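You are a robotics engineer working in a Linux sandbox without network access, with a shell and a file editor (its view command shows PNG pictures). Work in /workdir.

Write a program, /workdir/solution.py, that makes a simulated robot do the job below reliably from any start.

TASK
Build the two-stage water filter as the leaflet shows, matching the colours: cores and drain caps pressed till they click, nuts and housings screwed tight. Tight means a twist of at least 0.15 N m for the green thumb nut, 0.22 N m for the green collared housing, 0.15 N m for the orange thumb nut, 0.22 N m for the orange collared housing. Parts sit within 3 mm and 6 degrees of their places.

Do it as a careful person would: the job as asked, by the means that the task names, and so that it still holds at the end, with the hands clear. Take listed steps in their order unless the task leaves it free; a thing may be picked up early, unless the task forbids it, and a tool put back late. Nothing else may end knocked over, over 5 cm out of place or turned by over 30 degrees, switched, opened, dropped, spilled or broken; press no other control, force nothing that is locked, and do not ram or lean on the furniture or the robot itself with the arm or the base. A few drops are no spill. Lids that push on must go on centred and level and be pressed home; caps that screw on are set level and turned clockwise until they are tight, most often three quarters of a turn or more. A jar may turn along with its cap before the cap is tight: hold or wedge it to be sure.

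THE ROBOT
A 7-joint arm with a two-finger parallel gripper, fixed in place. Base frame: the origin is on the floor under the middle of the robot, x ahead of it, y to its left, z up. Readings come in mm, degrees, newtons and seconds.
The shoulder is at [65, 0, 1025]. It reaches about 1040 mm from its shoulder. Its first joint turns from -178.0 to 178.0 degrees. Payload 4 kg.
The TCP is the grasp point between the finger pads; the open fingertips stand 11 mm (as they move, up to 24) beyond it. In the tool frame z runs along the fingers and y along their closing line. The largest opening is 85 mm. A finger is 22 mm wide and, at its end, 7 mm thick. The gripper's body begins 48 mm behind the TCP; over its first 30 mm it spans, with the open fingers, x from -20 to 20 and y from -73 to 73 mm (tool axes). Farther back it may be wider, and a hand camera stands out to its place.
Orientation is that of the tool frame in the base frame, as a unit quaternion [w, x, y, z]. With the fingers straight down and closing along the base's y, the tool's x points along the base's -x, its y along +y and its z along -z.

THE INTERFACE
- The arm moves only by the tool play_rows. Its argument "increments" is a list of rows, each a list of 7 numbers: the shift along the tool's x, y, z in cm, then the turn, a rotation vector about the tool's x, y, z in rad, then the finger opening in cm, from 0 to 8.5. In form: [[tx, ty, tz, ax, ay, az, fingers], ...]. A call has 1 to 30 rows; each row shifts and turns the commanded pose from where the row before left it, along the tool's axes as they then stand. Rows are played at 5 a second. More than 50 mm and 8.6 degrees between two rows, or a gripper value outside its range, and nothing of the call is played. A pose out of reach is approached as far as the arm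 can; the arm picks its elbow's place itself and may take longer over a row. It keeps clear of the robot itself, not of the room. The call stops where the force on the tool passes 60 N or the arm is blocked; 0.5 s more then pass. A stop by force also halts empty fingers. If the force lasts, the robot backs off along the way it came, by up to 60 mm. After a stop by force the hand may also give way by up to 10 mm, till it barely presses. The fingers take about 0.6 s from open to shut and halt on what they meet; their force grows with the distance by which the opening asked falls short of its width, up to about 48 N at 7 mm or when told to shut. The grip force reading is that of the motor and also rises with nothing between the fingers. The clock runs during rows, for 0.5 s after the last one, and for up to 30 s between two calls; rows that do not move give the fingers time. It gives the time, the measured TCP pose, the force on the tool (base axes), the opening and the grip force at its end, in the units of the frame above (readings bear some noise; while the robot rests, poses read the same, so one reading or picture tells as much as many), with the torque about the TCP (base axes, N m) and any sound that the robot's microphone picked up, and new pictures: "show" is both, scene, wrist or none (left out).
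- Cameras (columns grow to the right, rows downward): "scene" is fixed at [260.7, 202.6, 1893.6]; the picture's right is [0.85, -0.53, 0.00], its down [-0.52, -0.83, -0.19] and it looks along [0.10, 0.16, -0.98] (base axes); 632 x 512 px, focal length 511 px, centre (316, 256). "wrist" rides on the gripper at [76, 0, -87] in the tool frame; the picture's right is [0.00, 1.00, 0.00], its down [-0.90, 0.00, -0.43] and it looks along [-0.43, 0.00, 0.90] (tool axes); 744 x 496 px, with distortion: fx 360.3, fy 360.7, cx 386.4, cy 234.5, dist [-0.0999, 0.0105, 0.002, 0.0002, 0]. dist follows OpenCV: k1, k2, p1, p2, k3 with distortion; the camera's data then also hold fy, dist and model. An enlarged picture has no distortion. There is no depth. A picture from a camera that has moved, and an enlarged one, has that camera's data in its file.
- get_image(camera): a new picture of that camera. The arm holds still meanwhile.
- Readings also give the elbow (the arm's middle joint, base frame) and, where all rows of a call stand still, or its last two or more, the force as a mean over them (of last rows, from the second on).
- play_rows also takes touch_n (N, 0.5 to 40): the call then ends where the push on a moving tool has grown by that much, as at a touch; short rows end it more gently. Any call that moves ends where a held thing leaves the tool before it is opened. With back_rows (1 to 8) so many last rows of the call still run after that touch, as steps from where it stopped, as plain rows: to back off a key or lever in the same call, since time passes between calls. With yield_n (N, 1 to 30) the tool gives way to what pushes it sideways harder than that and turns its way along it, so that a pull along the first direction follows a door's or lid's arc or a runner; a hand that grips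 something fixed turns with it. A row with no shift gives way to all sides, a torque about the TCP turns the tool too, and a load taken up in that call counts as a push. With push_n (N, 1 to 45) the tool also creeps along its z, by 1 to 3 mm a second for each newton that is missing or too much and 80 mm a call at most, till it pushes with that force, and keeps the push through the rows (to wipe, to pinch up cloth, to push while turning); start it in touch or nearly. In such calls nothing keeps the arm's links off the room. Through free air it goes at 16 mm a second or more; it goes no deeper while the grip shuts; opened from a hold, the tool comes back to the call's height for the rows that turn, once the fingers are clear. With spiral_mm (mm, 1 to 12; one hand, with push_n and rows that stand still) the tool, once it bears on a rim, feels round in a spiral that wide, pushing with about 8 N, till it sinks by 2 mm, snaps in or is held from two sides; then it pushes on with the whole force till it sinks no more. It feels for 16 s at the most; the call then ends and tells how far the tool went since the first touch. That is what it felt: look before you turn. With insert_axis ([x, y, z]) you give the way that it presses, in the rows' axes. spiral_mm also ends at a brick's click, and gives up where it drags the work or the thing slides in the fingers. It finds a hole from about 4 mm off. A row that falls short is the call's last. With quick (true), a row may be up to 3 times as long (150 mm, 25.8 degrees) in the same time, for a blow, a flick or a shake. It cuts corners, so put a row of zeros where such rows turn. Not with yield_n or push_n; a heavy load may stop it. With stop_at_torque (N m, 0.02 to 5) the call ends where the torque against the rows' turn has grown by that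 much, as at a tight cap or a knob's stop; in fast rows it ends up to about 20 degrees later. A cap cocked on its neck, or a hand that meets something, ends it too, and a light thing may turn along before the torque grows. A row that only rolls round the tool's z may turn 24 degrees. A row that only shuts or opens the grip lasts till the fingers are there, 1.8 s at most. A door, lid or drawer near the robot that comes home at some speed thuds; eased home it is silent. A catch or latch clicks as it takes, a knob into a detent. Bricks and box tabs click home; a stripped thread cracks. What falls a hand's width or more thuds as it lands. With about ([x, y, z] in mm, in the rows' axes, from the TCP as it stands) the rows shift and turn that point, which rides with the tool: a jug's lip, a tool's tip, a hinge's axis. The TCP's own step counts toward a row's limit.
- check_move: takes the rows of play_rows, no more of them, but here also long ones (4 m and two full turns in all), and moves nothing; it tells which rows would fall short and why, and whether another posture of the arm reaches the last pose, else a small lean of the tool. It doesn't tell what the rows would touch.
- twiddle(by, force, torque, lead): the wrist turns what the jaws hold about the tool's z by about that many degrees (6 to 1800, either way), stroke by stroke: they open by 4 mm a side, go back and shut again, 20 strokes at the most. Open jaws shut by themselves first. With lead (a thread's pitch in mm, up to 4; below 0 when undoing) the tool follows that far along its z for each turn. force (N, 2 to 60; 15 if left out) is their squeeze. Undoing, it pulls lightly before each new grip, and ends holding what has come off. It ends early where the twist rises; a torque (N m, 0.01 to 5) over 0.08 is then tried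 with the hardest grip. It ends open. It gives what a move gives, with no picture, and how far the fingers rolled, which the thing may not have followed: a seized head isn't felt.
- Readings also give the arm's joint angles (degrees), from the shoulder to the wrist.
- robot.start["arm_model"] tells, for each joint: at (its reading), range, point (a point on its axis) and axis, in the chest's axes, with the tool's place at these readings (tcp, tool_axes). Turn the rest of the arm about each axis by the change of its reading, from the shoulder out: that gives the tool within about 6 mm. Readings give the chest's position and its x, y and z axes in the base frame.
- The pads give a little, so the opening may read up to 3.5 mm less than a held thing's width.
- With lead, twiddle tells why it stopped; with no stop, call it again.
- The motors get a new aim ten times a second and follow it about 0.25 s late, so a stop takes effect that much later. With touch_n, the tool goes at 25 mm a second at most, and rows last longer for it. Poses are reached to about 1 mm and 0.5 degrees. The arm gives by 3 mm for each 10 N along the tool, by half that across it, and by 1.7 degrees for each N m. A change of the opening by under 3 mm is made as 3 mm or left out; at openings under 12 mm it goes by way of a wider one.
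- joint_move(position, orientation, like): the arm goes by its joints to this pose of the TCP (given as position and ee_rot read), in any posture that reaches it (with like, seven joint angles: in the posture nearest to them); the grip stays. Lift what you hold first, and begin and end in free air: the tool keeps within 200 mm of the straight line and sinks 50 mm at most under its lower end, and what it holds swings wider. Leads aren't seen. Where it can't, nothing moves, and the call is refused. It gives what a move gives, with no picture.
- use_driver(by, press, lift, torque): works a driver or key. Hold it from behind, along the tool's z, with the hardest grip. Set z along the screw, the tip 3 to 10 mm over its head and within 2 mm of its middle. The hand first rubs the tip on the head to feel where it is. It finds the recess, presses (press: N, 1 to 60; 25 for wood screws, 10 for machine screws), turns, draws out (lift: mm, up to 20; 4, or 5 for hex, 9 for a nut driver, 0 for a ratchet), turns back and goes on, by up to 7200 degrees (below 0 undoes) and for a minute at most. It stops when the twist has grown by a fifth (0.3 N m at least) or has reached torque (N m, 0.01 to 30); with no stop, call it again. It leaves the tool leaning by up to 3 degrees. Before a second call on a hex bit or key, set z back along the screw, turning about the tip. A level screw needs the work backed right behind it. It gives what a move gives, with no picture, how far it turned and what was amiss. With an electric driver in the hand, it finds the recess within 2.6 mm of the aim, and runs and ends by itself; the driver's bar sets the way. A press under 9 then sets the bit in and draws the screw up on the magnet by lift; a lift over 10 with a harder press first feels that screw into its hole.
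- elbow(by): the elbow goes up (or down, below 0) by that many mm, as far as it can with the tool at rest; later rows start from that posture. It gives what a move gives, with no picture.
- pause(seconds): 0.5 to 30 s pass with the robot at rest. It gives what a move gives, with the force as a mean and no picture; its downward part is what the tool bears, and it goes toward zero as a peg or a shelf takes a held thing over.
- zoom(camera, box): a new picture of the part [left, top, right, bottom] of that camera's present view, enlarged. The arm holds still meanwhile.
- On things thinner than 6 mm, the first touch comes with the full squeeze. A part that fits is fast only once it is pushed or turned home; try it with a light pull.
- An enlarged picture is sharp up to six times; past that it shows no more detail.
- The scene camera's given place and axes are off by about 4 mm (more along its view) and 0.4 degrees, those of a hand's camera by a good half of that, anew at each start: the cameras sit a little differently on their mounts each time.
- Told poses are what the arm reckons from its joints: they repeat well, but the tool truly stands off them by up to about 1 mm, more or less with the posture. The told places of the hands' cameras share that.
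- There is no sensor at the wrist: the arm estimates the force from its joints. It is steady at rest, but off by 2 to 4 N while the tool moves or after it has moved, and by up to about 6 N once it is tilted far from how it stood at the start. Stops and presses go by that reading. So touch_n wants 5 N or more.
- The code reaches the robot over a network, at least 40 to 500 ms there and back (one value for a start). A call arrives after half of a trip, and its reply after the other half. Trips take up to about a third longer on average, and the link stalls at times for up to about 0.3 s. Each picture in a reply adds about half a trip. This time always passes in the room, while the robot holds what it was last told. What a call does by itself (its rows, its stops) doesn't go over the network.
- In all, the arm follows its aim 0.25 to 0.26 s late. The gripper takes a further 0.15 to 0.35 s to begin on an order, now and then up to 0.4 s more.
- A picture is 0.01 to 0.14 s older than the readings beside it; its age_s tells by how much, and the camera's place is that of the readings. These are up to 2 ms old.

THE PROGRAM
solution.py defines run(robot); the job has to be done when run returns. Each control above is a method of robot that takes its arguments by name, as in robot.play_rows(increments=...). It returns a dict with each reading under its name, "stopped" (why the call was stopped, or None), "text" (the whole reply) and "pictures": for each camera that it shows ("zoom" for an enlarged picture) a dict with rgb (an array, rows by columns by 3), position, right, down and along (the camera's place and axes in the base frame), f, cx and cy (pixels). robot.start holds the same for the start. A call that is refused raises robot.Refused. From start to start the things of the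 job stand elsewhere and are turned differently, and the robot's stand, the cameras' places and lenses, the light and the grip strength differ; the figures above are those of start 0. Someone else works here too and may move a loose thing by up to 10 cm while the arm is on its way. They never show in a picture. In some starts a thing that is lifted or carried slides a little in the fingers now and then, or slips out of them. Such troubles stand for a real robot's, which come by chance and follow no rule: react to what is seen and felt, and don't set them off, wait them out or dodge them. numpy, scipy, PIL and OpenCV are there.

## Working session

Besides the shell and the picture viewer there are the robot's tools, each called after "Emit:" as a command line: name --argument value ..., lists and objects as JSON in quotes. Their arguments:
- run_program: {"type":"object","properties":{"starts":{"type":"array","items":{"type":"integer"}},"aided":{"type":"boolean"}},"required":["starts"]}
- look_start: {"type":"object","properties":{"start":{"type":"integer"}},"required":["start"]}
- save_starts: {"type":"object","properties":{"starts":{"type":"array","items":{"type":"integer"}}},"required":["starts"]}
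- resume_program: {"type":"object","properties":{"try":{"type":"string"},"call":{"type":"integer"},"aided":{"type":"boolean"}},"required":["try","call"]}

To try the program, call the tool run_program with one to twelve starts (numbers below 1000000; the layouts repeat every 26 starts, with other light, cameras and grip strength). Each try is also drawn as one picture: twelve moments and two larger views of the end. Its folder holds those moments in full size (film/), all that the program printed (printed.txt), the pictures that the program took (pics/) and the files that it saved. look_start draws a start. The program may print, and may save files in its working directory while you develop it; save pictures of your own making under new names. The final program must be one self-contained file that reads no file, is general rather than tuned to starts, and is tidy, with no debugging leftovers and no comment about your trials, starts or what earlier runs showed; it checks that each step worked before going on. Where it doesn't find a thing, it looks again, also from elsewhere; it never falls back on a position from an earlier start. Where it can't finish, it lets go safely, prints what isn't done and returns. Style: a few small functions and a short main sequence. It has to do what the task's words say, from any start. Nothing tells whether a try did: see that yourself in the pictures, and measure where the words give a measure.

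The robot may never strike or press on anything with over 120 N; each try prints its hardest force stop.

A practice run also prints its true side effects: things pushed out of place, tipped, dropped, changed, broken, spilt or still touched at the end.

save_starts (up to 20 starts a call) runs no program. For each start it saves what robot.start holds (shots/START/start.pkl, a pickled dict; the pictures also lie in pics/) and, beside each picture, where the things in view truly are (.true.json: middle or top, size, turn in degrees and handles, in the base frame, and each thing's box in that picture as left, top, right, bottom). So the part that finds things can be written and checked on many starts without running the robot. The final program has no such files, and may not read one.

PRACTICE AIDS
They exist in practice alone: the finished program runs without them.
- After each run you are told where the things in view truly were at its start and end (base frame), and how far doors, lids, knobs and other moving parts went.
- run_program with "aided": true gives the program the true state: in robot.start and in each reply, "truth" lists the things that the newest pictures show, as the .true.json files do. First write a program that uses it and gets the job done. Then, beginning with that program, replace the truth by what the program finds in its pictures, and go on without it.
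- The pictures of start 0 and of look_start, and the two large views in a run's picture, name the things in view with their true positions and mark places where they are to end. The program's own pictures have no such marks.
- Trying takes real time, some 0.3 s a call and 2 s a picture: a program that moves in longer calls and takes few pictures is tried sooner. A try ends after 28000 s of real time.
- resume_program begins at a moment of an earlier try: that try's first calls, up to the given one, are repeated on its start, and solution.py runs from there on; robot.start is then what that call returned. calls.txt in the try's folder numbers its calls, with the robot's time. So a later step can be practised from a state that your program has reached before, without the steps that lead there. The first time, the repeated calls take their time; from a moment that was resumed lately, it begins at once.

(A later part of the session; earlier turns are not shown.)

```bash
cd /workdir && cat src/c_wfind.py src/d_reach.py src/d_sbench.py
```

```text
# ---------------------------------------------------------------- finding parts

class Chart:
    """A view redrawn as a map of the table round a point, with a mask for each colour."""
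    CELLS = 800

    def __init__(self, view, focus):
        self.view, self.level = view, focus[2]
        self.cell = 2.4 * np.linalg.norm(focus - view.eye) / self.CELLS
        self.corner = focus[:2] - self.cell * self.CELLS / 2
        grid = self.points(np.dstack(np.meshgrid(np.arange(self.CELLS), np.arange(self.CELLS))))
        self.framed = view.frames(grid)
        rgb = sample(view.rgb, view.project(grid)).astype(np.float32)
        layers = _, saturation, value = hsv_layers(rgb)
        self.masks = {colour: hue_mask(layers, colour) * self.framed for colour in HUES}
        red, _, blue = cv2.split(np.log(cv2.GaussianBlur(rgb, (0, 0), 1.2) + 4))
        pale = self.framed & (saturation < 0.3) & (value > 50)
        warmth = red - blue - (np.percentile((red - blue)[pale], 20) if pale.any() else 0)
        lighter, darker, dark_lines = (cv2.morphologyEx(np.log(value + 4), way, self.square(side)) for way, side in (
            (cv2.MORPH_TOPHAT, 44), (cv2.MORPH_BLACKHAT, 44), (cv2.MORPH_BLACKHAT, 13)))
        plain = ramp(warmth, 0.05, 0.06) * ramp(-saturation, -0.42, 0.1) * self.framed
        self.masks["white"] = plain * ramp(lighter, 0.2, 0.12)
        self.masks["black"] = plain * ramp(darker, 0.38, 0.2)
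        self.masks["thin black"] = ramp(warmth, 0, 0.06) * (saturation < 0.65) * self.framed * ramp(dark_lines, 0.25, 0.2)
        self.masks["paper"] = pale * ramp(warmth, 0.12, 0.04) * (value > np.median(value[self.framed]))
        self.masks["wood"] = self.framed * ramp(warmth, 0.5, 0.1)

    def wipe(self, part):
        for name in {part.kind.mask, part.kind.colour}:
            self.masks[name] *= 1 - self.cover(part.kind, part.pose, 7)

    def square(self, side):
        return np.ones((int(side / self.cell) | 1,) * 2, np.uint8)

    def points(self, cells):
        flat = self.corner + np.asarray(cells) * self.cell
        return np.concatenate([flat, np.full_like(flat[..., :1], self.level)], axis=-1)

    def cells(self, points):
        """Where points show on the map."""
        eye = self.view.eye
        flat = eye[:2] + (points[..., :2] - eye[:2]) * (eye[2] - self.level) / np.maximum(eye[2] - points[..., 2:], 1)
        return (flat - self.corner) / self.cell

    def behind(self, cell, z):
        """The point at height z that shows in a cell."""
        eye = self.view.eye
        return eye + (self.points(cell) - eye) * (eye[2] - z) / (eye[2] - self.level)

    def silhouette(self, kind, pose):
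        """The coloured area of a part as a small image, and the cell of that image's corner."""
        spokes = circle(20)
        cells = self.cells(hull_points(kind, pose, 5))
        corner = np.floor(cells.min(axis=0)).astype(int)
        image = np.zeros(np.ceil(cells.max(axis=0) - corner).astype(int)[::-1] + 1, np.uint8)

        def area(radius, *heights):
            outline = self.cells(carried(pose, np.concatenate([spokes * radius + Z * h for h in heights]))) - corner
            return cv2.fillConvexPoly(0 * image, cv2.convexHull((outline * 16).astype(np.int32)), 1, shift=4) > 0

        eye = carried(np.linalg.inv(pose), self.view.eye)[2]
        for body in sorted(kind.solids + kind.glass, key=lambda body: -max(body[0] - eye, eye - body[1])):
            low, high, radius = body
            image[area(radius - self.cell / 2, low, high)] = body not in kind.glass
            if kind.bore and low == 0:
                image[area(kind.bore, low) & area(kind.bore, high)] = 0
        return image, corner

    def cover(self, kind, pose, widened=0):
        """Which cells a part colours."""
        image, corner = self.silhouette(kind, pose)
        return window(cv2.dilate(image, self.square(widened)), -corner, self.framed.shape)


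def window(image, corner, shape):
    return cv2.warpAffine(image, np.array([[1.0, 0, -corner[0]], [0, 1, -corner[1]]]), tuple(map(int, shape[::-1])))


def best_match(chart, mask, box, kind, pose):
    """Slides a part's silhouette over a box of the mask: how well it fits where it fits best, and the pose there."""
    image, corner = chart.silhouette(kind, pose)
    halo = cv2.dilate(image, chart.square(9)) - image
    weights = (image / image.sum() - halo / halo.sum()).astype(np.float32)
    first = box[:2] - np.rint(ndimage.center_of_mass(image)[::-1]).astype(int)
    scores = cv2.matchTemplate(window(mask, first, box[:1:-1] + image.shape), weights, cv2.TM_CCORR)
    _, score, _, place = cv2.minMaxLoc(scores)
    origin = chart.behind(chart.cells(pose[:3, 3]) + first + place - corner, pose[2, 3])
    return score, image.sum(), pose_of(origin, pose[:3, :3])


def refit(view, part, spread=2.0):
    """Lays a part that rests on a level top onto its edges; the score is the share of them that show."""
    turns = [2 * spread * Z] if part.tilt > 45 else []
    return Part(part.kind, *fit(view, part.kind, part.pose, [spread * X, spread * Y], turns))


def explain_patch(chart, mask, patch, box, guesses, level):
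    """Yields the parts whose silhouettes, one after the other, fit a patch of a mask best."""
    centre = box[:2] + box[2:] / 2
    while patch.sum() * chart.cell ** 2 > 180:
        options = [(kind, centred(kind, chart.behind(centre, level + rest[1]), level, rest, towards))
                   for kind, rest in guesses for towards in (range(0, 360, 10) if rest[0] else [0])]
        for keep in (10, 1):
            matches = [(*best_match(chart, mask, box, kind, pose), kind) for kind, pose in options]
            matches.sort(key=lambda match: -match[0] * min(1, match[1] / patch.sum()) ** 0.2)
            options = [(kind, pose) for _, _, pose, kind in matches[:keep]]
        score, _, pose, kind = matches[0]
        if score < 0.52:
            return
        mask, patch = (image * (1 - chart.cover(kind, pose, 7)) for image in (mask, patch))
        yield Part(kind, pose, score)


def right_way_round(chart, part):
    """Only its nipple tells on which side of its collar a housing's glass lies, if the collar is seen edge on."""
    if not part.kind.glass or angle_between(chart.view.eye - part.middle, part.pose[:3, 2]) > 112:
        return True
    nipple = carried(part.pose, (part.kind.length - 3) * Z) + np.concatenate([2 * circle(6), 6 * circle(10)])
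    return sample(chart.masks[part.kind.colour], chart.cells(nipple)).max() > 0.4


def guess_parts(chart, guesses, level, allowed):
    """Yields what looks like a part, out of guesses (kind, rest), in the allowed places of a level top."""
    for name in dict.fromkeys(kind.mask for kind, _ in guesses):
        mask, alike = chart.masks[name], [guess for guess in guesses if guess[0].mask == name]
        _, labels, boxes, _ = cv2.connectedComponentsWithStats(cv2.dilate((mask > 0.5).astype(np.uint8), chart.square(5)))
        for label, (*box, area) in enumerate(boxes):
            if not label or area * chart.cell ** 2 < 250 or max(box[2:]) * chart.cell > 400:
                continue
            patch = mask * (labels == label)
            if allowed(chart.points(np.argwhere(patch > 0.5)[::12, ::-1])).sum() * 12 * chart.cell ** 2 < 150:
                continue
            for guess in explain_patch(chart, mask, patch, np.array(box), alike, level):
                if allowed(guess.middle[None])[0] and chart.view.shows(hull_points(guess.kind, guess.pose)).mean() > 0.9:
                    yield guess


def find_parts(chart, guesses, level, allowed=lambda points: np.ones(len(points), bool)):
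    """The guessed parts whose edges the picture bears out. They are wiped off the chart."""
    found = []
    for guess in guess_parts(chart, guesses, level, allowed):
        part = refit(chart.view, guess)
        if part.score > 0.75 and part.score + guess.score > 1.54 and right_way_round(chart, part) \
                and not any(map(part.overlaps, found)):
            found.append(part)
            chart.wipe(part)
    return found
# ---------------------------------------------------------------- reach and room

UPPER_ARM, FOREARM, WRIST = 420.8, 314.3, 309.5


def wrist_of(pose):
    return pose[:3, 3] - WRIST * pose[:3, 2]


def joints_for(shoulder, pose):
    """The joint angles for a tool pose, with the elbow up."""
    wrist = wrist_of(pose) - shoulder
    bend = np.arccos(np.clip((wrist @ wrist - UPPER_ARM ** 2 - FOREARM ** 2) / (2 * UPPER_ARM * FOREARM), -1, 1))
    pitch = angle_between(wrist, Z) - np.degrees(np.arctan2(FOREARM * np.sin(bend), UPPER_ARM + FOREARM * np.cos(bend)))
    hand = (turn(Z, heading(wrist)) @ turn(Y, pitch + np.degrees(bend))).T @ pose[:3, :3] @ turn(Z, 180)
    return np.array([heading(wrist), pitch, 0, np.degrees(bend), -heading(hand[:, 2]),
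                     angle_between(hand[:, 2], Z), heading(hand[2] * [-1, -1, 1])])


def in_reach(shoulder, pose, slack=0):
    """Whether the arm takes this pose well away from its limits and from a straight wrist."""
    _, _, _, bend, twist, nod, roll = joints_for(shoulder, pose)
    return 24 - slack < bend < 132 + slack and abs(twist) < 125 + slack and 18 - slack < nod < 106 + slack \
        and abs(roll) < 158 + slack


def box_points(x, y, z, spacing):
    grids = [np.linspace(low, high, int(np.ceil((high - low) / spacing)) + 1) for low, high in (x, y, z)]
    points = np.stack(np.meshgrid(*grids), axis=-1).reshape(-1, 3)
    return points[np.isin(points[:, 0], x) | np.isin(points[:, 1], y) | np.isin(points[:, 2], z)]


@functools.lru_cache(64)
def hand_points(opening):
    """Points on the outside of the hand, in the tool frame."""
    tip, half = finger_reach(opening), opening / 2
    finger = np.concatenate([box_points((-wide, wide), (half, half + thick), (tip - back, tip - back), 8)
                             for back, wide, thick in ((0, 11, 7.5), (10, 11, 13), (22, 12, 16), (36, 14, 22),
                                                       (50, 20, 36))])
    return np.concatenate([
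        finger, finger * [1, -1, 1], box_points((-20, 20), (-73, 73), (-80, -48), 21),
        box_points((66, 98), (-15, 15), (-118, -84), 17), box_points((38, 80), (-45, 45), (-180, -125), 30),
        box_points((-57, -30), (-25, 25), (-120, -75), 27),
        *(circle(14) * (38 if back < 130 else 47) - back * Z for back in range(75, 360, 28))])


def block(middle, along, half_length, half_width, top, rounding=0.0):
    """An obstacle that stands on the table: a box with rounded corners."""
    return [*middle[:2], along, half_length - rounding, half_width - rounding, rounding, top]


def part_blocks(kind, pose):
    flat, steep = np.hypot(*pose[:2, 2]), abs(pose[2, 2])
    return [block(middle, heading(pose[:3, 2]), half * flat + r * steep, r, middle[2] + half * steep + r * flat, r * steep)
            for low, high, r in kind.solids + kind.glass
            for half, middle in [((high - low) / 2, carried(pose, Z * (low + high) / 2))]]


def distances(points, blocks):
    """How far each point is from the nearest block; negative inside one."""
    x, y, along, half_length, half_width, rounding, top = np.array(blocks, float).T
    dx, dy = points[..., :1] - x, points[..., 1:2] - y
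    cos, sin = np.cos(np.radians(along)), np.sin(np.radians(along))
    u, v = np.abs(dx * cos + dy * sin) - half_length, np.abs(dy * cos - dx * sin) - half_width
    beside = np.hypot(np.maximum(u, 0), np.maximum(v, 0)) + np.minimum(np.maximum(u, v), 0) - rounding
    above = points[..., 2:] - top
    return (np.hypot(np.maximum(beside, 0), np.maximum(above, 0)) + np.minimum(np.maximum(beside, above), 0)).min(axis=-1)


def sweep(shoulder, start, goal, detour=False):
    """Poses from start to goal along which the wrist swings round the shoulder and never rolls past its stop.

    The detour leads higher up, at an easy reach and with the fingers pointing down.
    """
    def numbers(pose):
        wrist, (yaw, lean, roll) = wrist_of(pose) - shoulder, yaw_lean_roll(pose)
        return np.array([heading(wrist), np.hypot(*wrist[:2]), pose[2, 3], wrap(yaw - heading(wrist)), lean, roll])

    def pose_at(azimuth, radius, z, yaw, lean, roll):
        axes = tool_axes(azimuth + yaw, lean, roll)
        return pose_of([*(shoulder + radius * turn(Z, azimuth)[:, 0] + WRIST * axes[:, 2])[:2], z], axes)

    def eased(azimuth, radius, z, yaw, lean, roll):
        return np.array([azimuth, np.clip(radius, 400, 560), z + 80, yaw, 0, 0])

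    first, last = numbers(start), numbers(goal)
    stops = [first, eased(*first), eased(*last), last] if detour else [first, last]
    poses = [start]
    for a, b in zip(stops, stops[1:]):
        count = int(np.linalg.norm((b - a) / [3.6, 42, 42, 7.5, 6, 6])) + 1
        poses += [pose_at(*(a + (b - a) * k / count)) for k in range(1, count + 1)]
    return poses[:-1] + [goal]


# ---------------------------------------------------------------- the bench

class Bench:
    """What is known of the table and of everything on it."""
    BOSS_HEIGHT, BOSS_SPACING = 60, 106
    PEG_HEIGHT, PEG_SPACING, STEP_HEIGHT = 18, 92, 21

    def __init__(self, table):
        self.table = table
        self.bosses = {}
        self.leaflet, self.stand, self.pegs = [], [], []
        self.loose, self.built = [], {}
        self.ground = []

    @property
    def middle(self):
        return sum(self.bosses.values()) / 2

    def goal(self, step, above=0.0):
        return pose_of(self.bosses[step.stage] + (step.height + above) * Z)

    def needs(self, kind):
        return sum(step.kind is kind and step not in self.built for step in leaflet_steps())

    def known(self, kind):
        return [part for part in self.loose if part.kind is kind]

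    def parts_on(self, stage):
        return [part for step, part in self.built.items() if step.stage == stage]

    def screens(self, step):
        """What stands on a stage besides the step's own part."""
        boss = Part(BOSS[step.stage], pose_of(self.bosses[step.stage] - BOSS[step.stage].length * Z))
        return [boss] + [part for other, part in self.built.items() if other.stage == step.stage and other != step]

    def top_of(self, stage):
        return max([self.bosses[stage][2]] + [part.pose[2, 3] + part.kind.length for part in self.parts_on(stage)])

    def fixed_blocks(self, without=None):
        """The manifold, the leaflet, the stand and what is built, but for one stage."""
        along = heading(self.bosses["orange"] - self.bosses["green"])
        blocks = [block(self.middle, along, length, width, self.table + height)
                  for length, width, height in ((115, 50, 5), (87, 33, 44), (112, 15, 40))]
        for stage in set(STAGES) - {without}:
            blocks.append(block(self.bosses[stage], 0, 23, 23, self.bosses[stage][2], 23))
            blocks += [b for part in self.parts_on(stage) for b in part_blocks(part.kind, part.pose)]
        return blocks + self.leaflet + self.stand

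    def blocks(self, without=None):
        """All obstacles but one loose part or one stage."""
        return self.fixed_blocks(without) + [b for part in self.loose if part is not without
                                             for b in part_blocks(part.kind, part.pose)]

    def free_spots(self, shoulder):
        """The roomiest places within easy reach, among the things that were seen on the table."""
        grid = self.middle * [1, 1, 0] + [[x, y, self.table] for x in range(-330, 331, 22) for y in range(-330, 331, 22)]
        walls = ConvexHull(np.array(self.ground)[:, :2]).equations
        inside = (grid[:, :2] @ walls[:, :2].T + walls[:, 2]).max(axis=1) < -10
        stretch = np.abs(np.linalg.norm((grid - shoulder)[:, :2], axis=1) - 500)
        worth = np.minimum(distances(grid, self.blocks()), 110) - 0.1 * stretch - 1000 * ~inside
        spots = []
        for spot in grid[np.argsort(-worth)[:np.sum(worth > 30)]]:
            if all(np.linalg.norm(spot - other) > 60 for other in spots):
                spots.append(spot)
        return spots[:6]

    def in_sight(self, points, eye):
        """Which points no fixed thing hides from the eye."""
        rays = points[:, None] + unit(eye - points)[:, None] * np.geomspace(7, 240, 20)[:, None]
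        return distances(rays, self.fixed_blocks()).min(axis=1) > 0

    def find_bosses(self, chart):
        found = find_parts(chart, [(kind, kind.rests[0]) for kind in BOSS.values()], self.table)
        for green, orange in itertools.product(*([part for part in found if part.kind is BOSS[s]] for s in STAGES)):
            if abs(np.linalg.norm(green.middle - orange.middle) - self.BOSS_SPACING) < 8:
                self.bosses = {part.kind.colour: carried(part.pose, Z * part.kind.length) for part in (green, orange)}
        return bool(self.bosses)

    def find_leaflet(self, charts):
        """The leaflet's foot is the straight near edge of the large patch of paper behind the manifold."""
        back = np.cross(Z, unit(self.bosses["orange"] - self.bosses["green"]))
        back *= np.sign(back @ self.middle)
        axes, paper = np.column_stack([np.cross(back, Z), back]), []
        for chart in charts:
            mask = cv2.morphologyEx((chart.masks["paper"] > 0.5).astype(np.uint8), cv2.MORPH_OPEN, chart.square(3))
            _, labels, boxes, centres = cv2.connectedComponentsWithStats(mask)
            large = (boxes[:, 4] * chart.cell ** 2 > 6000) & ((chart.points(centres) - self.middle) @ back > 110)
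            paper.append((chart.points(np.argwhere(large[labels] & (labels > 0))[:, ::-1]) - self.middle) @ axes)
        paper = np.concatenate(paper)
        if len(paper) == 0:
            raise Trouble("the leaflet is not in sight")
        strips = np.rint(paper[:, 0] / 10)
        edge = np.array([[10 * strip, paper[strips == strip, 1].min()] for strip in np.unique(strips)])
        lines = [np.polyfit(*edge[[i, j]].T, 1) for i, j in itertools.combinations(range(len(edge)), 2) if j - i > 3]
        on_line = max((np.abs(np.polyval(line, edge[:, 0]) - edge[:, 1]) < 3 for line in lines if abs(line[0]) < 0.5), key=sum)
        line, across = np.polyfit(*edge[on_line].T, 1), edge[on_line, 0]
        first, last = (self.middle + axes @ [u, np.polyval(line, u)] for u in (across[0], across[-1]))
        back, steps = np.cross(Z, unit(last - first)), (0, 10, 20, 35, 50, 70, 100, 130, 200)
        self.leaflet = [block((first + last) / 2 + back * (near + 100), heading(last - first),
                              np.linalg.norm(last - first) / 2 + 8, 100, self.table + 1.5 * min(far, 175))
                        for near, far in zip(steps, steps[1:])]

    def find_stand(self, chart, seals):
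        """The stand is known by the two seals on its pegs; most of its wood lies behind them."""
        for first, second in itertools.combinations([seal.pose[:3, 3] for seal in seals], 2):
            if abs(np.linalg.norm(second - first) - self.PEG_SPACING) < 6:
                middle, along = (first + second) / 2, heading(second - first)
                back = max((turn(Z, along + side)[:, 0] for side in (-90, 90)), key=lambda back: sample(
                    chart.masks["wood"], chart.cells(middle + back * np.arange(45, 90, 3)[:, None])).mean())
                self.pegs = self.pegs or [first.copy(), second.copy()]
                self.stand = [block(middle + back * 27, along, 81, 66, self.table + 6),
                              block(middle + back * 67, along, 81, 26, self.table + 25),
                              *(block(peg, 0, 25, 25, self.table + self.STEP_HEIGHT, 25) for peg in (first, second))]

    def observe(self, chart, odd=()):
        """Brings the loose parts up to date. Kinds in odd are sought in unusual positions too."""
        def in_sight(points):
            return self.in_sight(points, chart.view.eye)

        def off_stages(points):
            return np.min([np.linalg.norm((points - top)[:, :2], axis=1) for top in self.bosses.values()], axis=0) > 50

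        seals = find_parts(chart, [(SEAL, SEAL.rests[0])], self.table + self.PEG_HEIGHT, off_stages)
        self.find_stand(chart, seals)
        gone = [part for part in self.loose if self.is_gone(chart, part)]
        odd = {*odd, *(part.kind for part in self.loose if abs(part.tilt - part.kind.rests[0][0]) > 30)}
        found = seals
        for guesses in ([(kind, kind.rests[0]) for kind in LOOSE], [(kind, rest) for kind in odd for rest in kind.rests[1:]]):
            found += find_parts(chart, guesses, self.table, in_sight)
        self.loose = found + [old for old in self.loose if old not in gone and not any(map(old.overlaps, found))]
        self.ground += [part.middle for part in found]
        return found

    def suspects(self, chart, kind):
        """What is left on an observed chart that may be a part lying aslant or on top of something."""
        def off_leaflet(points):
            return distances(points, self.leaflet) > 0

        known = [part.middle for part in self.loose + list(self.built.values()) if part.kind.colour == kind.colour]
        known += [top for stage, top in self.bosses.items() if stage == kind.colour]
        leaning = [(tilt, kind.radius * np.sin(np.radians(tilt))) for tilt in (20, 40, 60) if kind is SEAL]
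        return [guess for guess in guess_parts(chart, [(kind, rest) for rest in (*kind.rests, *leaning)], self.table, off_leaflet)
                if all(np.linalg.norm(chart.cells(guess.middle) - chart.cells(point)) * chart.cell > 22 for point in known)]

    def is_gone(self, chart, part):
        """Whether a part's place is in plain view and bare of its colour."""
        if not (chart.view.shows(hull_points(part.kind, part.pose), 50).all()
                and self.in_sight(part.middle[None], chart.view.eye)[0]):
            return False
        cover = chart.cover(part.kind, part.pose) > 0
        return cover.any() and chart.masks[part.kind.mask][cover].mean() < 0.35
```

```bash
cd /workdir && cat src/e_arm.py src/f_survey.py src/g_plan.py
```

```text
# ---------------------------------------------------------------- the arm

class Arm:
    """Moves the tool to poses in the base frame and keeps the newest readings."""

    def __init__(self, robot):
        self.robot = robot
        self.mount = np.eye(4)
        axis, pitch_axis = robot.start["arm_model"]["point"][:2]
        self.shoulder = np.add(robot.start["chest position"], [*axis[:2], pitch_axis[2]])
        self.wide = robot.start["pictures"]["wrist"]
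        self.clicked = False
        self.load = None
        self.note(robot.start)
        self.opening = self.gap
        self.camera_in_tool = np.linalg.inv(self.pose) @ View(self.wide).told

    def note(self, reply):
        w, x, y, z = reply["ee_rot"]
        self.aim = self.pose = pose_of(reply["position"], Rotation.from_quat([x, y, z, w]).as_matrix())
        self.gap, self.squeeze = reply["finger_gap"], reply["gripper_force"]
        self.joints = np.array(reply["joint angles"])
        self.clicked |= any(sound in str(reply.get("heard")) for sound in ("snap", "click"))
        return reply

    @property
    def holds(self):
        return self.load is not None and self.squeeze > 1.5 and self.gap > 2

    def row(self, step):
        return [*map(float, step[:3, 3] / 10), *map(float, Rotation.from_matrix(step[:3, :3]).as_rotvec()),
                float(np.clip(self.opening, 0, 85) / 10)]

    def play(self, *poses, opening=None, step=45.0, rest=0, **options):
        """Goes through the poses in straight lines. Gives why it stopped early, or None."""
        if opening is not None:
            self.opening = opening
        aims = [self.aim]
        for pose in poses:
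            aims += between(aims[-1], pose, step)
        aims += aims[-1:] * rest
        for first in range(0, len(aims) - 1, 30):
            batch = aims[first:first + 31]
            rows = [self.row(np.linalg.inv(a) @ b) for a, b in zip(batch, batch[1:])]
            stopped = self.note(self.robot.play_rows(increments=rows, show="none", **options))["stopped"]
            if stopped:
                return stopped
            self.aim = batch[-1]
        return None

    def move(self, *poses, **options):
        stopped = self.play(*poses, **options)
        if stopped:
            raise Trouble(f"the arm {stopped}")
        if np.linalg.norm(self.pose[:3, 3] - self.aim[:3, 3]) > 2.5 or angle_apart(self.pose, self.aim) > 1.2:
            self.aim = self.pose

    def settle(self, pose, within=0.5, **options):
        """Goes to a pose in free air and corrects what the arm misses it by."""
        for _ in range(4):
            self.move(pose, rest=1, step=20.0, **options)
            if np.linalg.norm(self.pose[:3, 3] - pose[:3, 3]) < within:
                return
            self.aim = pose_of((self.aim[:3, 3] + 2 * self.pose[:3, 3]) / 3, self.pose[:3, :3])
        if np.linalg.norm(self.pose[:3, 3] - pose[:3, 3]) > 4 or angle_apart(self.pose, pose) > 3:
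            raise Trouble("the arm does not get to its pose")

    def feel(self, pose, force=7, step=5.0):
        """Goes towards a pose until the tool touches something. Gives whether it did."""
        stopped = self.play(pose, step=step, touch_n=force)
        if stopped and "left the tool" in stopped:
            self.grip(self.opening)
            if self.holds or self.load is None:
                stopped = self.play(pose, step=step, touch_n=force)
        if stopped and "force" not in stopped:
            raise Trouble(f"the arm {stopped}")
        return bool(stopped)

    def press(self, force, wipe=0 * X, **options):
        """Pushes along the tool with a force, wiping so far over what it bears on."""
        self.play(shifted(self.aim, wipe), step=0.6, rest=8, push_n=force, **options)
        self.aim = self.pose

    def twist(self, by, torque, pitch):
        """Turns what is between the fingers. Gives whether the twist rose to the torque."""
        stopped = self.note(self.robot.twiddle(by=by, torque=torque, lead=pitch))["stopped"]
        self.opening = self.gap
        if stopped and "torque" not in stopped:
            raise Trouble(f"the turning stopped: {stopped}")
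        return bool(stopped)

    def rise(self, height, step=20.0):
        self.move(shifted(self.aim, height * Z), step=step, rest=1)

    def withdraw(self, height):
        """Rises with empty fingers, past the stop that may come as they part from a thing."""
        goal = shifted(self.pose, height * Z)
        if self.play(goal, step=25.0, rest=1):
            self.move(goal, step=25.0, rest=1)
        self.aim = self.pose

    def grip(self, opening):
        self.play(self.aim, opening=opening, rest=1)

    def repose(self, pose):
        """Goes to a pose high in the air by the joints, so that the elbow ends upright."""
        x, y, z, w = map(float, Rotation.from_matrix(pose[:3, :3]).as_quat())
        try:
            self.note(self.robot.joint_move(position=pose[:3, 3].tolist(), orientation=[w, x, y, z],
                                            like=joints_for(self.shoulder, pose).tolist()))
        except self.robot.Refused:
            self.move(*sweep(self.shoulder, self.aim, pose)[1:], rest=1)

    def unwind(self, table):
        """Rises well clear of everything and brings elbow and wrist back to the middle of their ranges."""
        self.withdraw(max(0, table + 290 - self.pose[2, 3]))
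        away = (self.pose[:3, 3] - self.shoulder) * [1, 1, 0]
        place = self.pose[:3, 3] - away + unit(away) * np.clip(np.linalg.norm(away), 380, 600)
        self.repose(pose_of(place, tool_axes(heading(away))))

    def travel(self, goal, bench, load=None, opening=None):
        """Rises until the way is clear, swings over to the goal and comes down on it."""
        points = hand_points(max(self.opening, opening or 0))
        if load:
            points = np.concatenate([points, hull_points(load.kind, load.pose)])
        blocks = bench.blocks() + [block(bench.middle, 0, 2000, 2000, bench.table)]
        for detour, height in itertools.product((False, True), bench.table + np.arange(40, 380, 20)):
            first, last = (shifted(pose, Z * max(0, height - pose[2, 3])) for pose in (self.aim, goal))
            way = sweep(self.shoulder, first, last, detour)
            if all(in_reach(self.shoulder, pose, 10) for pose in way[1:-1]) and all(
                    distances(carried(pose, points), blocks).min() > 20 for pose in way):
                self.move(first, *way, last, goal, rest=1, opening=opening)
                return
        raise Trouble("there is no clear way for the arm")

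    def look(self):
        return View(self.robot.get_image(camera="wrist")["pictures"]["wrist"], self.mount, (self.pose, self.gap))

    def look_at(self, points, screens=()):
        """An enlarged hand-camera picture that holds these points."""
        told = self.pose @ self.camera_in_tool
        lens = View({**self.wide, "position": told[:3, 3], "right": told[:3, 0], "down": told[:3, 1],
                     "along": told[:3, 2]}, self.mount)
        pixels = lens.project(points)
        half = lens.size / 2 * np.clip((np.ptp(pixels, axis=0) * 1.06 / lens.size).max(), 1 / 6, 0.9)
        middle = np.clip((pixels.min(axis=0) + pixels.max(axis=0)) / 2, half, lens.size - half)
        box = [int(v) for v in (*(middle - half), *(middle + half))]
        picture = self.robot.zoom(camera="wrist", box=box)["pictures"]["zoom"]
        return View(picture, self.mount, (self.pose, self.gap), screens)

    def measure(self, part, shifts, turns=()):
        """The part as an enlarged picture shows it near where it is expected."""
        view = self.look_at(hull_points(part.kind, part.pose, 4 + 2 * np.abs(shifts).max()))
        return Part(part.kind, *fit(view, part.kind, part.pose, shifts, turns))


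# ---------------------------------------------------------------- looking round

USUAL_TABLE_HEIGHT = 740
OUTLOOKS = [(470, 0), (470, -24), (470, 24), (470, 48), (350, 30), (350, 0), (350, -30), (470, -48),
            (600, -35), (600, -12), (600, 12), (600, 35), (400, 65), (400, -65)]


def outlook(arm, table, towards, radius, swing):
    """A pose from which the hand camera looks straight down on a good part of the table."""
    azimuth = heading(towards - arm.shoulder) + swing
    return pose_of([*(arm.shoulder + radius * turn(Z, azimuth)[:, 0])[:2], table + 350], tool_axes(azimuth, 28))


def chart_below(arm, table):
    view = arm.look()
    return Chart(view, view.on_level(view.centre, table + 5)[0])


def find_manifold(arm, bench):
    scene = View(arm.robot.start["pictures"]["scene"])
    towards = scene.on_level(scene.centre, bench.table)[0]
    arm.move(shifted(arm.aim, Z * max(0, bench.table + 350 - arm.aim[2, 3])), opening=85, rest=1)
    for place in OUTLOOKS:
        arm.repose(outlook(arm, bench.table, towards, *place))
        if bench.find_bosses(chart_below(arm, bench.table)):
            return
    raise Trouble("the manifold is not in sight")


def sight_bosses(arm, bench):
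    """Sees the bosses from several sides: for each sight the stage, the camera's told pose and the boss in its frame."""
    sights = []
    for yaw, height, aside in ((0, 260, 0), (100, 170, 45), (100, 70, -25), (0, 70, 0), (-100, 70, -25), (-100, 170, 45),
                               (0, 150, -80), (0, 150, 80)):
        axes = tool_axes(heading(bench.middle - arm.shoulder) + yaw)
        arm.travel(pose_of(bench.middle + height * Z + aside * axes[:, 1 if yaw == 0 else 0], axes), bench)
        poses = {stage: pose_of(top - BOSS[stage].length * Z) for stage, top in bench.bosses.items()}
        view = arm.look_at(np.concatenate([hull_points(BOSS[stage], poses[stage], 10) for stage in STAGES]))
        for stage in STAGES:
            pose, share = fit(view, BOSS[stage], poses[stage], [4 * X, 4 * Y, 4 * Z])
            if share > 0.7:
                sights.append((stage, view.told, carried(np.linalg.inv(view.told) @ pose, BOSS[stage].length * Z)))
    if len(sights) < 10:
        raise Trouble("the bosses cannot be measured")
    return sights


def touch_boss(arm, bench):
    """The height of the bosses' tops, by touch."""
    over = pose_of(bench.bosses["green"] + finger_reach(15) * Z, tool_axes(heading(bench.middle - arm.shoulder)))
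    arm.travel(shifted(over, 25 * Z), bench, opening=15)
    if not arm.feel(shifted(over, -20 * Z), step=2):
        raise Trouble("the boss cannot be felt")
    top = arm.pose[2, 3] - finger_reach(arm.gap)
    arm.rise(40)
    return top


def calibrate(arm, bench):
    """Finds how the hand camera sits on its mount, and with that where the bosses truly are."""
    sights, top = sight_bosses(arm, bench), touch_boss(arm, bench)

    def unpack(x):
        return (pose_of(x[:3], Rotation.from_rotvec(np.radians(x[3:6])).as_matrix()),
                {stage: np.array([*place, top]) for stage, place in zip(STAGES, x[6:10].reshape(2, 2))}, x[10])

    def misses(x):
        mount, bosses, scale = unpack(x)
        errors = [(carried(np.linalg.inv(told @ mount), bosses[stage]) - scale * seen, unit(seen))
                  for stage, told, seen in sights]
        return np.concatenate([0.06 * x[:3], 0.5 * x[3:6], *(error - 0.88 * ray * (error @ ray) for error, ray in errors)])

    guess = [0] * 6 + [value for stage in STAGES for value in bench.bosses[stage][:2]] + [1]
    arm.mount, bench.bosses, _ = unpack(optimize.least_squares(misses, guess, loss="soft_l1", f_scale=0.5).x)
    bench.table = top - bench.BOSS_HEIGHT


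def survey(arm, bench):
    """Looks over the table from one place after another until the leaflet, the stand and all parts are found."""
    charts = []
    for place in OUTLOOKS:
        arm.travel(outlook(arm, bench.table, bench.middle, *place), bench, opening=85)
        charts.append(chart_below(arm, bench.table))
        if len(charts) == 3:
            bench.find_leaflet(charts)
        for chart in charts if len(charts) == 3 else charts[3:][-1:]:
            bench.observe(chart)
        if bench.stand and all(len(bench.known(kind)) >= bench.needs(kind) for kind in LOOSE):
            return


def locate_stray(arm, bench, guess, eye):
    """Fits a part in any position and at any height, where it was guessed as seen from the eye."""
    kind, ray = guess.kind, (eye - guess.middle) / (eye - guess.middle)[2]
    middles = [guess.middle + ray * height for height in range(0, bench.BOSS_HEIGHT, 8)]
    view = arm.look_at(np.concatenate([hull_points(kind, shifted(guess.pose, middle - guess.middle), 10)
                                       for middle in middles]))
    tilts = (guess.tilt - 15, guess.tilt + 15) if kind.length > 2 * kind.radius else (0, 25, 55, 85)
    part = locate(view, kind, [pose for middle in middles for pose in
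                               (shifted(guess.pose, middle - guess.middle), *aslant(kind, middle, *tilts))])
    clear = part.score > 0.8 and (part.tilt > 45 or has_colour(view, part))
    return part if clear and not any(map(part.overlaps, bench.built.values())) else None


def search(arm, bench, kind):
    """Looks for the missing parts of a kind: over the table from the nearest places first, then closely at doubtful spots."""
    here, suspects = arm.pose[:3, 3], []
    poses = [outlook(arm, bench.table, bench.middle, *place) for place in OUTLOOKS]
    for pose in sorted(poses, key=lambda pose: np.linalg.norm(pose[:3, 3] + 60 * unit(pose[:3, 3] * [1, 1, 0]) - here)):
        arm.travel(pose, bench, opening=85)
        chart = chart_below(arm, bench.table)
        bench.observe(chart, [kind])
        if len(bench.known(kind)) >= bench.needs(kind):
            return
        suspects += [(guess, chart.view.eye) for guess in bench.suspects(chart, kind)]
    for guess, eye in sorted(suspects, key=lambda suspect: -suspect[0].score)[:8]:
        over = pose_of(guess.middle + 140 * Z, tool_axes(heading(guess.middle - arm.shoulder)))
        if in_reach(arm.shoulder, over):
            arm.travel(over, bench)
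            part = locate_stray(arm, bench, guess, eye)
            if part and not any(map(part.overlaps, bench.loose)):
                bench.loose.append(part)
                return
    raise Trouble(f"the missing {kind.name} is nowhere to be seen")
# ---------------------------------------------------------------- choosing grasps

HOVER, AMPLE_ROOM = 70, 6
# Where the fingers may take a part, best first: a height on its axis, and how far the fingertips go past that.
STANDING_HOLDS = {"seal": [(-1.5, 0)], "core": [(38, 0)], "housing": [(62, 0)], "disc": [(1.5, 0), (5, 0)],
                  "nut": [(1.5, 0), (5, 0)], "cap": [(4, 0), (8, 0)]}
LYING_HOLDS = {"core": [(38, 6.5), (46, 5), (31, 5), (55, 4), (30, 3)], "housing": [(50, 14), (62, 9), (40, 9), (72, 6)],
               "seal": [(2, 4)], "disc": [(4, 8)], "nut": [(5, 8)], "cap": [(8, 6)]}


@dataclass
class Grasp:
    part: Part
    pose: np.ndarray
    width: float
    opening: float
    strain: float = 0.0
    merit: float = -100.0

    @property
    def held(self):
        """The part in the tool's frame."""
        return Part(self.part.kind, np.linalg.inv(self.pose) @ self.part.pose)


def ways_to_take(part):
    """Orientations of the tool that close across a part's axis: the part turned to match, the axes and their strain."""
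    if part.tilt < 45:
        for yaw, lean in itertools.product(range(0, 360, 10), (0, 6, -6, 12, -12, 18, 24, 30)):
            axes = tool_axes(yaw, lean)
            yield part, axes, abs(lean) / 2 + 2 * abs(90 - angle_between(axes[:, 1], part.pose[:3, 2]))
        return
    for roll, flip, lean in itertools.product((0, 12, -12, 24, -24), (0, 180), range(-60, 61, 6)):
        rolled = turn(part.pose[:3, 2], roll)
        axes = rolled @ tool_axes(heading(part.pose[:3, 2]) + flip, lean)
        strain = (lean / 40) ** 2 + (min(angle_between(axes[:, 2], -part.pose[:3, 2]), 90) / 40) ** 2 - 2.5 + abs(roll) / 6
        yield Part(part.kind, swung(part.pose, rolled, part.middle)), axes, strain


def grasps(part, table):
    holds = (STANDING_HOLDS if part.tilt < 45 else LYING_HOLDS)[part.kind.form]
    for turned, axes, strain in ways_to_take(part):
        for (rank, (along, past)), spare in itertools.product(enumerate(holds), (11, 6)):
            width = next(2 * r for low, high, r in part.kind.solids + part.kind.glass if low <= max(along, 0) <= high)
            point, droop = carried(part.pose, along * Z), 11 * abs(axes[2, 0]) + (width / 2 + 10) * abs(axes[2, 1])
            if part.tilt < 45:
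                point = point + droop * Z + 12 * axes[:, 2] * [1, 1, 0]
            past = min(past, (point[2] - droop - table - 1.5) / -axes[2, 2])
            if past > 2 or part.tilt < 45:
                yield Grasp(turned, pose_of(point - axes[:, 2] * (finger_reach(width) - past), axes), width,
                            width + spare, strain + 1.5 * rank + (11 - spare) / 2)


def best_of(arm, options, room_for):
    """The grasp with the most room for the least strain. Its merit is below 0 if none will do."""
    rated = []
    for grasp in options:
        yaw = yaw_lean_roll(grasp.pose)[0] - heading(grasp.pose[:3, 3] - arm.shoulder)
        rated.append((1 + (grasp.strain + abs(wrap(yaw)) / 60 + angle_apart(arm.pose, grasp.pose) / 45) / 15, grasp))
    best = Grasp(None, None, 0, 0)
    for burden, grasp in sorted(rated, key=lambda rating: rating[0]):
        if AMPLE_ROOM / burden <= best.merit:
            break
        room = min(room_for(grasp), AMPLE_ROOM)
        best = max(best, replace(grasp, merit=min(room, room / burden)), key=lambda grasp: grasp.merit)
    return best


def room_for_hand(arm, bench, grasp, without):
    """How many mm the open hand has to spare in a grasp."""
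    if not (in_reach(arm.shoulder, grasp.pose) and in_reach(arm.shoulder, shifted(grasp.pose, HOVER * Z), 8)):
        return -100
    hand = hand_points(grasp.opening)
    points, body = carried(grasp.pose, hand), hand[:, 2] < -40
    blocks = bench.blocks(without)
    if isinstance(without, Part):
        blocks += [own for own in part_blocks(without.kind, without.pose) if own[4] + own[5] > grasp.width / 2 + 4]
    return min((distances(points, blocks) - 0.5 - 5 * body).min(), points[body, 2].min() - bench.table - 8)


def best_placing(arm, bench, grasp, goal, stage=None):
    """The same grasp with its part at a goal, turned about the vertical as suits the hand best."""
    there = Part(grasp.part.kind, goal)
    pose = goal @ np.linalg.inv(grasp.held.pose)
    options = [replace(grasp, part=Part(there.kind, swung(goal, spin, there.middle)), pose=swung(pose, spin, there.middle))
               for spin in (turn(Z, angle) for angle in range(0, 360, 10)) if pose[2, 2] < -0.1]
    return best_of(arm, options, lambda placing: room_for_hand(arm, bench, placing, stage))


def better_place(arm, bench, grasp, step=None):
    """A placing on free table; with a step, one from which the part can be taken straight to its place."""
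    kind, spots = grasp.part.kind, bench.free_spots(arm.shoulder)
    tilt, height = min(kind.rests, key=lambda rest: abs(rest[0] - grasp.part.tilt))
    righted = turn(np.cross(Z, grasp.part.pose[:3, 2]), tilt - grasp.part.tilt)
    for spot, towards in itertools.product(spots, (90, -90, 60, -60, 120, -120)):
        spin = turn(Z, heading(spot - arm.shoulder) + towards - yaw_lean_roll(grasp.pose)[0])
        part = Part(kind, swung(grasp.part.pose, spin @ righted, grasp.part.middle))
        part.pose[:3, 3] += [*(spot - part.middle)[:2], bench.table + height - part.pose[2, 3]]
        placing = replace(grasp, part=part, pose=part.pose @ np.linalg.inv(grasp.held.pose))
        if room_for_hand(arm, bench, placing, None) > 3 and best_grasp(arm, bench, part, step).merit > 3:
            return placing
    raise Trouble(f"there is no free place for the {kind.name}")


def best_grasp(arm, bench, part, step=None):
    """The best grasp of a loose part; with a step, one that also has room at its place."""
    placings = {}

    def room_for(grasp):
        room = room_for_hand(arm, bench, grasp, part)
        if step is None or room < 0:
            return room
        hold = tuple(np.round(grasp.held.pose[:3, 2:] * [20, 0.1]).ravel())
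        if hold not in placings:
            placing = best_placing(arm, bench, grasp, bench.goal(step), step.stage)
            placings[hold] = room_for_hand(arm, bench, placing, step.stage) if placing.part else -100
        return min(room, placings[hold])

    return best_of(arm, grasps(part, bench.table), room_for)
```

```bash
cd /workdir && cat src/h_handle.py src/i_seal.py
```

```text
# ---------------------------------------------------------------- taking and placing

FELT_SQUEEZE = 5.5


def viewpoint(arm, bench, grasp):
    """A pose near a grasp from which the hand camera looks steeply down on its part."""
    yaw, lean, roll = yaw_lean_roll(grasp.pose)
    for distance, view_lean in itertools.product((90, 130, 190), (np.clip(lean, 0, 40), lean / 2, lean)):
        axes = tool_axes(yaw, view_lean, roll)
        for away in (-axes[:, 2], Z):
            pose = pose_of(grasp.part.middle + (distance + grasp.part.kind.length / 3) * away, axes)
            if room_for_hand(arm, bench, replace(grasp, pose=pose, opening=85), None) > 8:
                return pose
    return shifted(grasp.pose, 2 * HOVER * Z)


def sight(arm, bench, part):
    """Looks at a part from close by and brings its pose up to date. Gives None if it is no longer there."""
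    bench.observe(Chart(arm.look(), np.array([*part.middle[:2], bench.table + 5])))
    near = [other for other in bench.loose if other.kind is part.kind and np.linalg.norm(other.middle - part.middle) < 30]
    if not near:
        return None
    part = near[0]
    axis = part.pose[:3, 2]
    seen = arm.measure(part, [2 * X, 2 * Y, 0.4 * Z], [3 * Z, np.cross(axis, Z)] if part.tilt > 45 else [])
    foot = np.array([[*seen.middle[:2], hull_points(seen.kind, seen.pose)[:, 2].min() + 3.5]])
    if seen.score < 0.7 or distances(foot, bench.fixed_blocks())[0] < 0:
        seen = locate_stray(arm, bench, part, carried(arm.pose, arm.camera_in_tool[:3, 3])) or seen
    if seen.score < 0.6:
        bench.loose.remove(part)
        return None
    part.pose = seen.pose
    return part


def plan_grasp(arm, bench, part, step):
    """A grasp that serves at the step's place too; failing that, and with less merit, one that only lifts the part."""
    grasp = best_grasp(arm, bench, part, step)
    if step and grasp.merit < 1.5:
        grasp = best_grasp(arm, bench, part)
        grasp.merit = min(grasp.merit, grasp.merit / 4)
    return grasp


def approach(arm, bench, kind, step=None, near=None):
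    """Hovers over a part of a kind: one near a place or on a stage, else the easiest to take. Gives it and its grasp."""
    for _ in range(6):
        if len(bench.known(kind)) < bench.needs(kind):
            search(arm, bench, kind)
        wanted = bench.bosses.values() if near is None else [near]
        alike = [part for part in bench.known(kind)
                 if any(np.linalg.norm((part.middle - place)[:2]) < 50 for place in wanted)] or bench.known(kind)
        part, grasp = max(((part, plan_grasp(arm, bench, part, step)) for part in alike), key=lambda option: option[1].merit)
        if grasp.part is None:
            raise Trouble(f"the {kind.name} is out of reach")
        arm.travel(viewpoint(arm, bench, grasp), bench, opening=85)
        part = sight(arm, bench, part)
        if part:
            return part, plan_grasp(arm, bench, part, step)
    raise Trouble(f"the {kind.name} is not where it was seen")


def come_down(arm, bench, grasp):
    """Brings the open fingers round a part."""
    if grasp.merit < -1:
        raise Trouble("the fingers have no room")
    above = shifted(grasp.pose, 45 * Z)
    if angle_apart(arm.aim, above) > 15 or np.linalg.norm((arm.aim - above)[:2, 3]) > 12:
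        arm.travel(above, bench, opening=grasp.opening)
    arm.settle(above, within=1.0, opening=grasp.opening)
    if arm.feel(grasp.pose, force=8) and arm.pose[2, 3] > grasp.pose[2, 3] + 2:
        raise Trouble(f"the fingers met something at the {grasp.part.kind.name}")


def lift(arm, bench, part, grasp):
    """Lifts what the fingers have shut on. Gives the grasp as it has turned out."""
    load = replace(grasp, pose=arm.pose, width=arm.gap)
    if arm.feel(shifted(arm.aim, 25 * Z), force=20):
        raise Trouble(f"the {part.kind.name} does not come free")
    bench.loose.remove(part)
    arm.load = load
    if not arm.holds:
        raise Trouble(f"the {part.kind.name} slipped from the fingers")
    return load


def take(arm, bench, part, grasp):
    come_down(arm, bench, grasp)
    arm.grip(grasp.width - FELT_SQUEEZE if part.kind is FELT else 0)
    if abs(arm.gap - grasp.width + 1.5) > 5 or arm.squeeze < 1.5:
        raise Trouble(f"the fingers missed the {part.kind.name}")
    return lift(arm, bench, part, grasp)


def release(arm, opening):
    arm.load = None
    arm.grip(opening)
    arm.withdraw(HOVER)


def set_down(arm, bench, placing):
    arm.travel(shifted(placing.pose, 2 * placing.part.kind.radius * Z), bench, placing.held)
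    arm.feel(shifted(placing.pose, -2 * Z), force=6, step=3)
    bench.loose.append(placing.part)
    release(arm, placing.opening)


def make_room(arm, bench, part):
    """Lays aside the neighbour that most hinders the fingers at a part, if there is one."""
    def merit_without(other):
        rest = copy.copy(bench)
        rest.loose = [one for one in bench.loose if one is not other]
        return best_grasp(arm, rest, part).merit

    neighbours = [other for other in bench.loose if other is not part and other.kind is not SEAL
                  and np.linalg.norm(other.middle - part.middle) < 110 and best_grasp(arm, bench, other).merit > 0]
    other = max(neighbours, key=merit_without, default=None)
    if other is None or merit_without(other) < merit_without(None) + 1:
        return False
    grasp = take(arm, bench, *approach(arm, bench, other.kind, near=other.middle))
    set_down(arm, bench, better_place(arm, bench, grasp))
    return True


def fetch(arm, bench, step):
    """Takes a part so that it can be brought to its place; one that lies awkwardly is first laid better."""
    for _ in range(5):
        part, grasp = approach(arm, bench, step.kind, step)
        if grasp.merit < 0.15 and make_room(arm, bench, part):
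            continue
        grasp = take(arm, bench, part, grasp)
        if best_placing(arm, bench, grasp, bench.goal(step), step.stage).merit > 0.5:
            return grasp
        set_down(arm, bench, better_place(arm, bench, grasp, step))
    raise Trouble(f"the {step.kind.name} cannot be held as its place needs")


def in_hand(arm, grasp):
    """The grasp as it is now. The part is taken to have slid in the fingers only as far as the picture clearly shows."""
    x, y, z = arm.pose[:3, :3].T
    kind, pose = grasp.part.kind, arm.pose @ grasp.held.pose
    if kind is FELT:
        pose[:3, :3] -= (1 - arm.gap / (2 * kind.radius)) * np.outer(y, y) @ pose[:3, :3]
    view = arm.look_at(hull_points(kind, pose, 12))
    fits = [fit(view, kind, pose, [across * x, 0.5 * y, along * z], [swing * y, 0.7 * np.cross(y, pose[:3, 2])])
            for across, along, swing in ((1.5, 0.15, 1), (2, 1.5, 3), (6, 4.5, 9))]
    pose, share = next(one for one in fits if one[1] > max(share for _, share in fits) - 0.1)
    if share < 0.7 or not arm.holds:
        raise Trouble(f"the {kind.name} cannot be made out in the fingers")
    pose[:3, :3] = Rotation.from_matrix(pose[:3, :3]).as_matrix()
    return replace(grasp, part=Part(kind, pose), pose=arm.pose)


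def aligned(grasp, goal):
    """The tool pose that brings a held part to a goal with the least turning."""
    axis, origin = grasp.part.pose[:3, 2], grasp.part.pose[:3, 3]
    turned = swung(grasp.pose, turn(np.cross(axis, goal[:3, 2]), angle_between(axis, goal[:3, 2])), origin)
    return shifted(turned, goal[:3, 3] - origin)


def deliver(arm, bench, grasp, step):
    """Lowers a held part onto its stage until it bears; where it catches on a rim, the hand feels for the way in.

    A disc that has passed the shoulder of its core may slide the rest of the way by itself.
    """
    goal = bench.goal(step, step.loose)
    headroom = bench.top_of(step.stage) - goal[2, 3]
    for _ in range(3):
        placing = best_placing(arm, bench, grasp, goal, step.stage)
        if placing.merit < 0:
            raise Trouble(f"the hand has no room to place the {step.kind.name}")
        arm.travel(shifted(placing.pose, (headroom + 20) * Z), bench, grasp.held)
        grasp = in_hand(arm, grasp)
        if grasp.part.tilt < 8:
            break
    pose = aligned(grasp, goal)
    arm.settle(shifted(pose, (headroom + 5) * Z), within=0.4)
    arm.feel(shifted(pose, -2.5 * Z))
    leeway = max(3, headroom - 21) if step.kind.form == "disc" else 3
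    for _ in range(3):
        off = arm.pose[:3, 3] - pose[:3, 3]
        if arm.holds and off[2] > leeway and np.hypot(*off[:2]) < 7:
            arm.press(10, spiral_mm=4, insert_axis=(-arm.pose[2, :3]).tolist())
    if arm.pose[2, 3] > pose[2, 3] + leeway:
        raise Trouble(f"the {step.kind.name} does not go into its place")


def place_part(arm, bench, step):
    grasp = fetch(arm, bench, step)
    deliver(arm, bench, grasp, step)
    bench.built[step] = Part(step.kind, bench.goal(step, step.loose))
    release(arm, grasp.opening)


def free_hand(arm, bench):
    """Puts back what the fingers still hold, or else opens them, and rises."""
    arm.grip(arm.opening)
    try:
        if arm.holds:
            arm.rise(HOVER)
            set_down(arm, bench, arm.load)
    except Trouble:
        pass
    release(arm, max(arm.opening, arm.gap + 10))
    arm.unwind(bench.table)
# ---------------------------------------------------------------- seals

PINCH_RADIUS, PINCH_OPENING, PINCHED = 25, 20, 4.5
STEEP = 15


def tip_seal(arm, bench, grasp, aside):
    """Lays one side of a seal on top of its peg, where its wall can be pinched. Gives the seal as it then lies."""
    come_down(arm, bench, grasp)
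    arm.grip(grasp.width - 6)
    low, middle = grasp.pose[:3, 1], grasp.part.middle
    off_peg = next(((middle - peg) @ low for peg in bench.pegs if np.linalg.norm(middle - peg) < 8), 0)
    way = [shifted(swung(arm.aim, turn(np.cross(Z, low), angle), grasp.part.pose[:3, 3] + PINCH_RADIUS * low), shift * low)
           for angle, shift in ((3.5, 0), (7, 1.5 - off_peg / 2), (7, aside - off_peg))]
    if arm.play(*way):
        arm.play(way[-1])
    release(arm, grasp.opening)
    guesses = [swung(shifted(grasp.part.pose, (2 + tilt / 4) * low), turn(np.cross(Z, low), tilt), middle + 4 * low)
               for tilt in range(0, 33, 8)]
    view = arm.look_at(hull_points(SEAL, guesses[2], 9))
    return locate(view, SEAL, guesses + aslant(SEAL, middle + 7 * low, 22))


def pinches(seal):
    """Grasps of a seal's wall: on its high side if it lies aslant. The hand rolls to suit a steep seal."""
    normal = seal.pose[:3, 2] * np.sign(seal.pose[2, 2])
    sides = [unit(-normal * [1, 1, 0])] if seal.tilt > 4 else circle(18)
    rolls = [min(seal.tilt, most) for most in (45, 30, 15, 0)] if seal.tilt > STEEP else [0]
    for side, yaw, roll, lean in itertools.product(sides, (90, -90), rolls, (0, 12, -12, 24, -24)):
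        wall = seal.middle - 2 * normal + PINCH_RADIUS * unit(np.cross(normal, np.cross(side, Z)))
        plane = turn(np.cross(Z, normal), roll)
        axes = plane @ tool_axes(heading(side) + yaw, lean)
        tips = wall + 11 * np.sin(np.radians(abs(lean))) * plane[:, 2]
        yield Grasp(Part(SEAL, pose_of(wall - PINCH_RADIUS * plane @ side, plane)),
                    pose_of(tips - finger_reach(PINCH_OPENING) * axes[:, 2], axes),
                    SEAL.radius - SEAL.bore, PINCH_OPENING, rolls[0] - roll + 3 * abs(lean))


def pinch_seal(arm, bench, seal):
    def backed_off(grasp, by):
        return shifted(grasp.pose, by * grasp.part.pose[:3, 2])

    grasp = best_of(arm, pinches(seal), lambda grasp: room_for_hand(arm, bench, replace(grasp, pose=backed_off(grasp, 9)), seal))
    if grasp.part is None:
        raise Trouble("the seal is out of reach")
    arm.travel(backed_off(grasp, 30), bench, opening=PINCH_OPENING)
    arm.settle(backed_off(grasp, 12))
    arm.feel(backed_off(grasp, -3), force=6, step=2)
    arm.grip(PINCHED)
    if arm.squeeze < 1.5 or arm.gap > 11:
        raise Trouble("the fingers missed the seal's wall")
    return lift(arm, bench, seal, grasp)


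def drop_seal(arm, bench, grasp, step):
    """Hooks the seal's far side over the boss and lets go of its near side, so that it falls round the boss.

    Gives False, still holding the seal, if it hangs too steeply in the fingers or clings to them.
    """
    top = bench.bosses[step.stage]
    placing = best_placing(arm, bench, grasp, pose_of(top), step.stage)
    arm.travel(shifted(placing.pose, 60 * Z), bench, grasp.held)
    level = arm.pose @ grasp.held.pose
    far = unit((level - arm.pose)[:3, 3] * [1, 1, 0])
    guesses = [swung(level, turn(np.cross(Z, far), tilt), level[:3, 3] - PINCH_RADIUS * far + 3 * Z)
               for tilt in range(-7, 29, 7)]
    seal = locate(arm.look_at(hull_points(SEAL, guesses[3], 10)), SEAL, guesses, 1.5)
    if not arm.holds:
        raise Trouble("the seal slipped from the fingers")
    if seal.score < 0.7 or seal.tilt > 25:
        return False
    pose = aligned(replace(grasp, part=seal, pose=arm.pose), pose_of(top + 0.7 * far, turn(np.cross(Z, far), 6)))
    arm.settle(shifted(pose, 6 * Z), within=0.4)
    arm.feel(shifted(pose, -5 * Z), force=6, step=2)
    arm.move(shifted(arm.aim, Z - 0.7 * far), rest=1)
    arm.grip(16)
    arm.play(*(swung(arm.aim, turn(Z, angle), arm.aim[:3, 3]) for angle in (6, -6, 0)))
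    arm.withdraw(HOVER)
    arm.grip(PINCHED)
    return not arm.holds


def place_seal(arm, bench, step):
    """A seal that lies flat on its peg is first tipped; one that hangs badly is laid on the table and pinched anew."""
    near = None
    for tries in range(6):
        seal, grasp = approach(arm, bench, SEAL, near=near)
        near = seal.middle
        if seal.tilt < 4 and abs(seal.pose[2, 3] - bench.table - bench.PEG_HEIGHT) < 4:
            seal.pose = tip_seal(arm, bench, grasp, 4.5 + tries).pose
            if seal.tilt < 4:
                continue
        grasp = pinch_seal(arm, bench, seal)
        if drop_seal(arm, bench, grasp, step):
            bench.built[step], arm.load = Part(SEAL, bench.goal(step, step.loose)), None
            return
        set_down(arm, bench, better_place(arm, bench, grasp))
        near = bench.loose[-1].middle
    raise Trouble("the seal cannot be held as its place needs")
```

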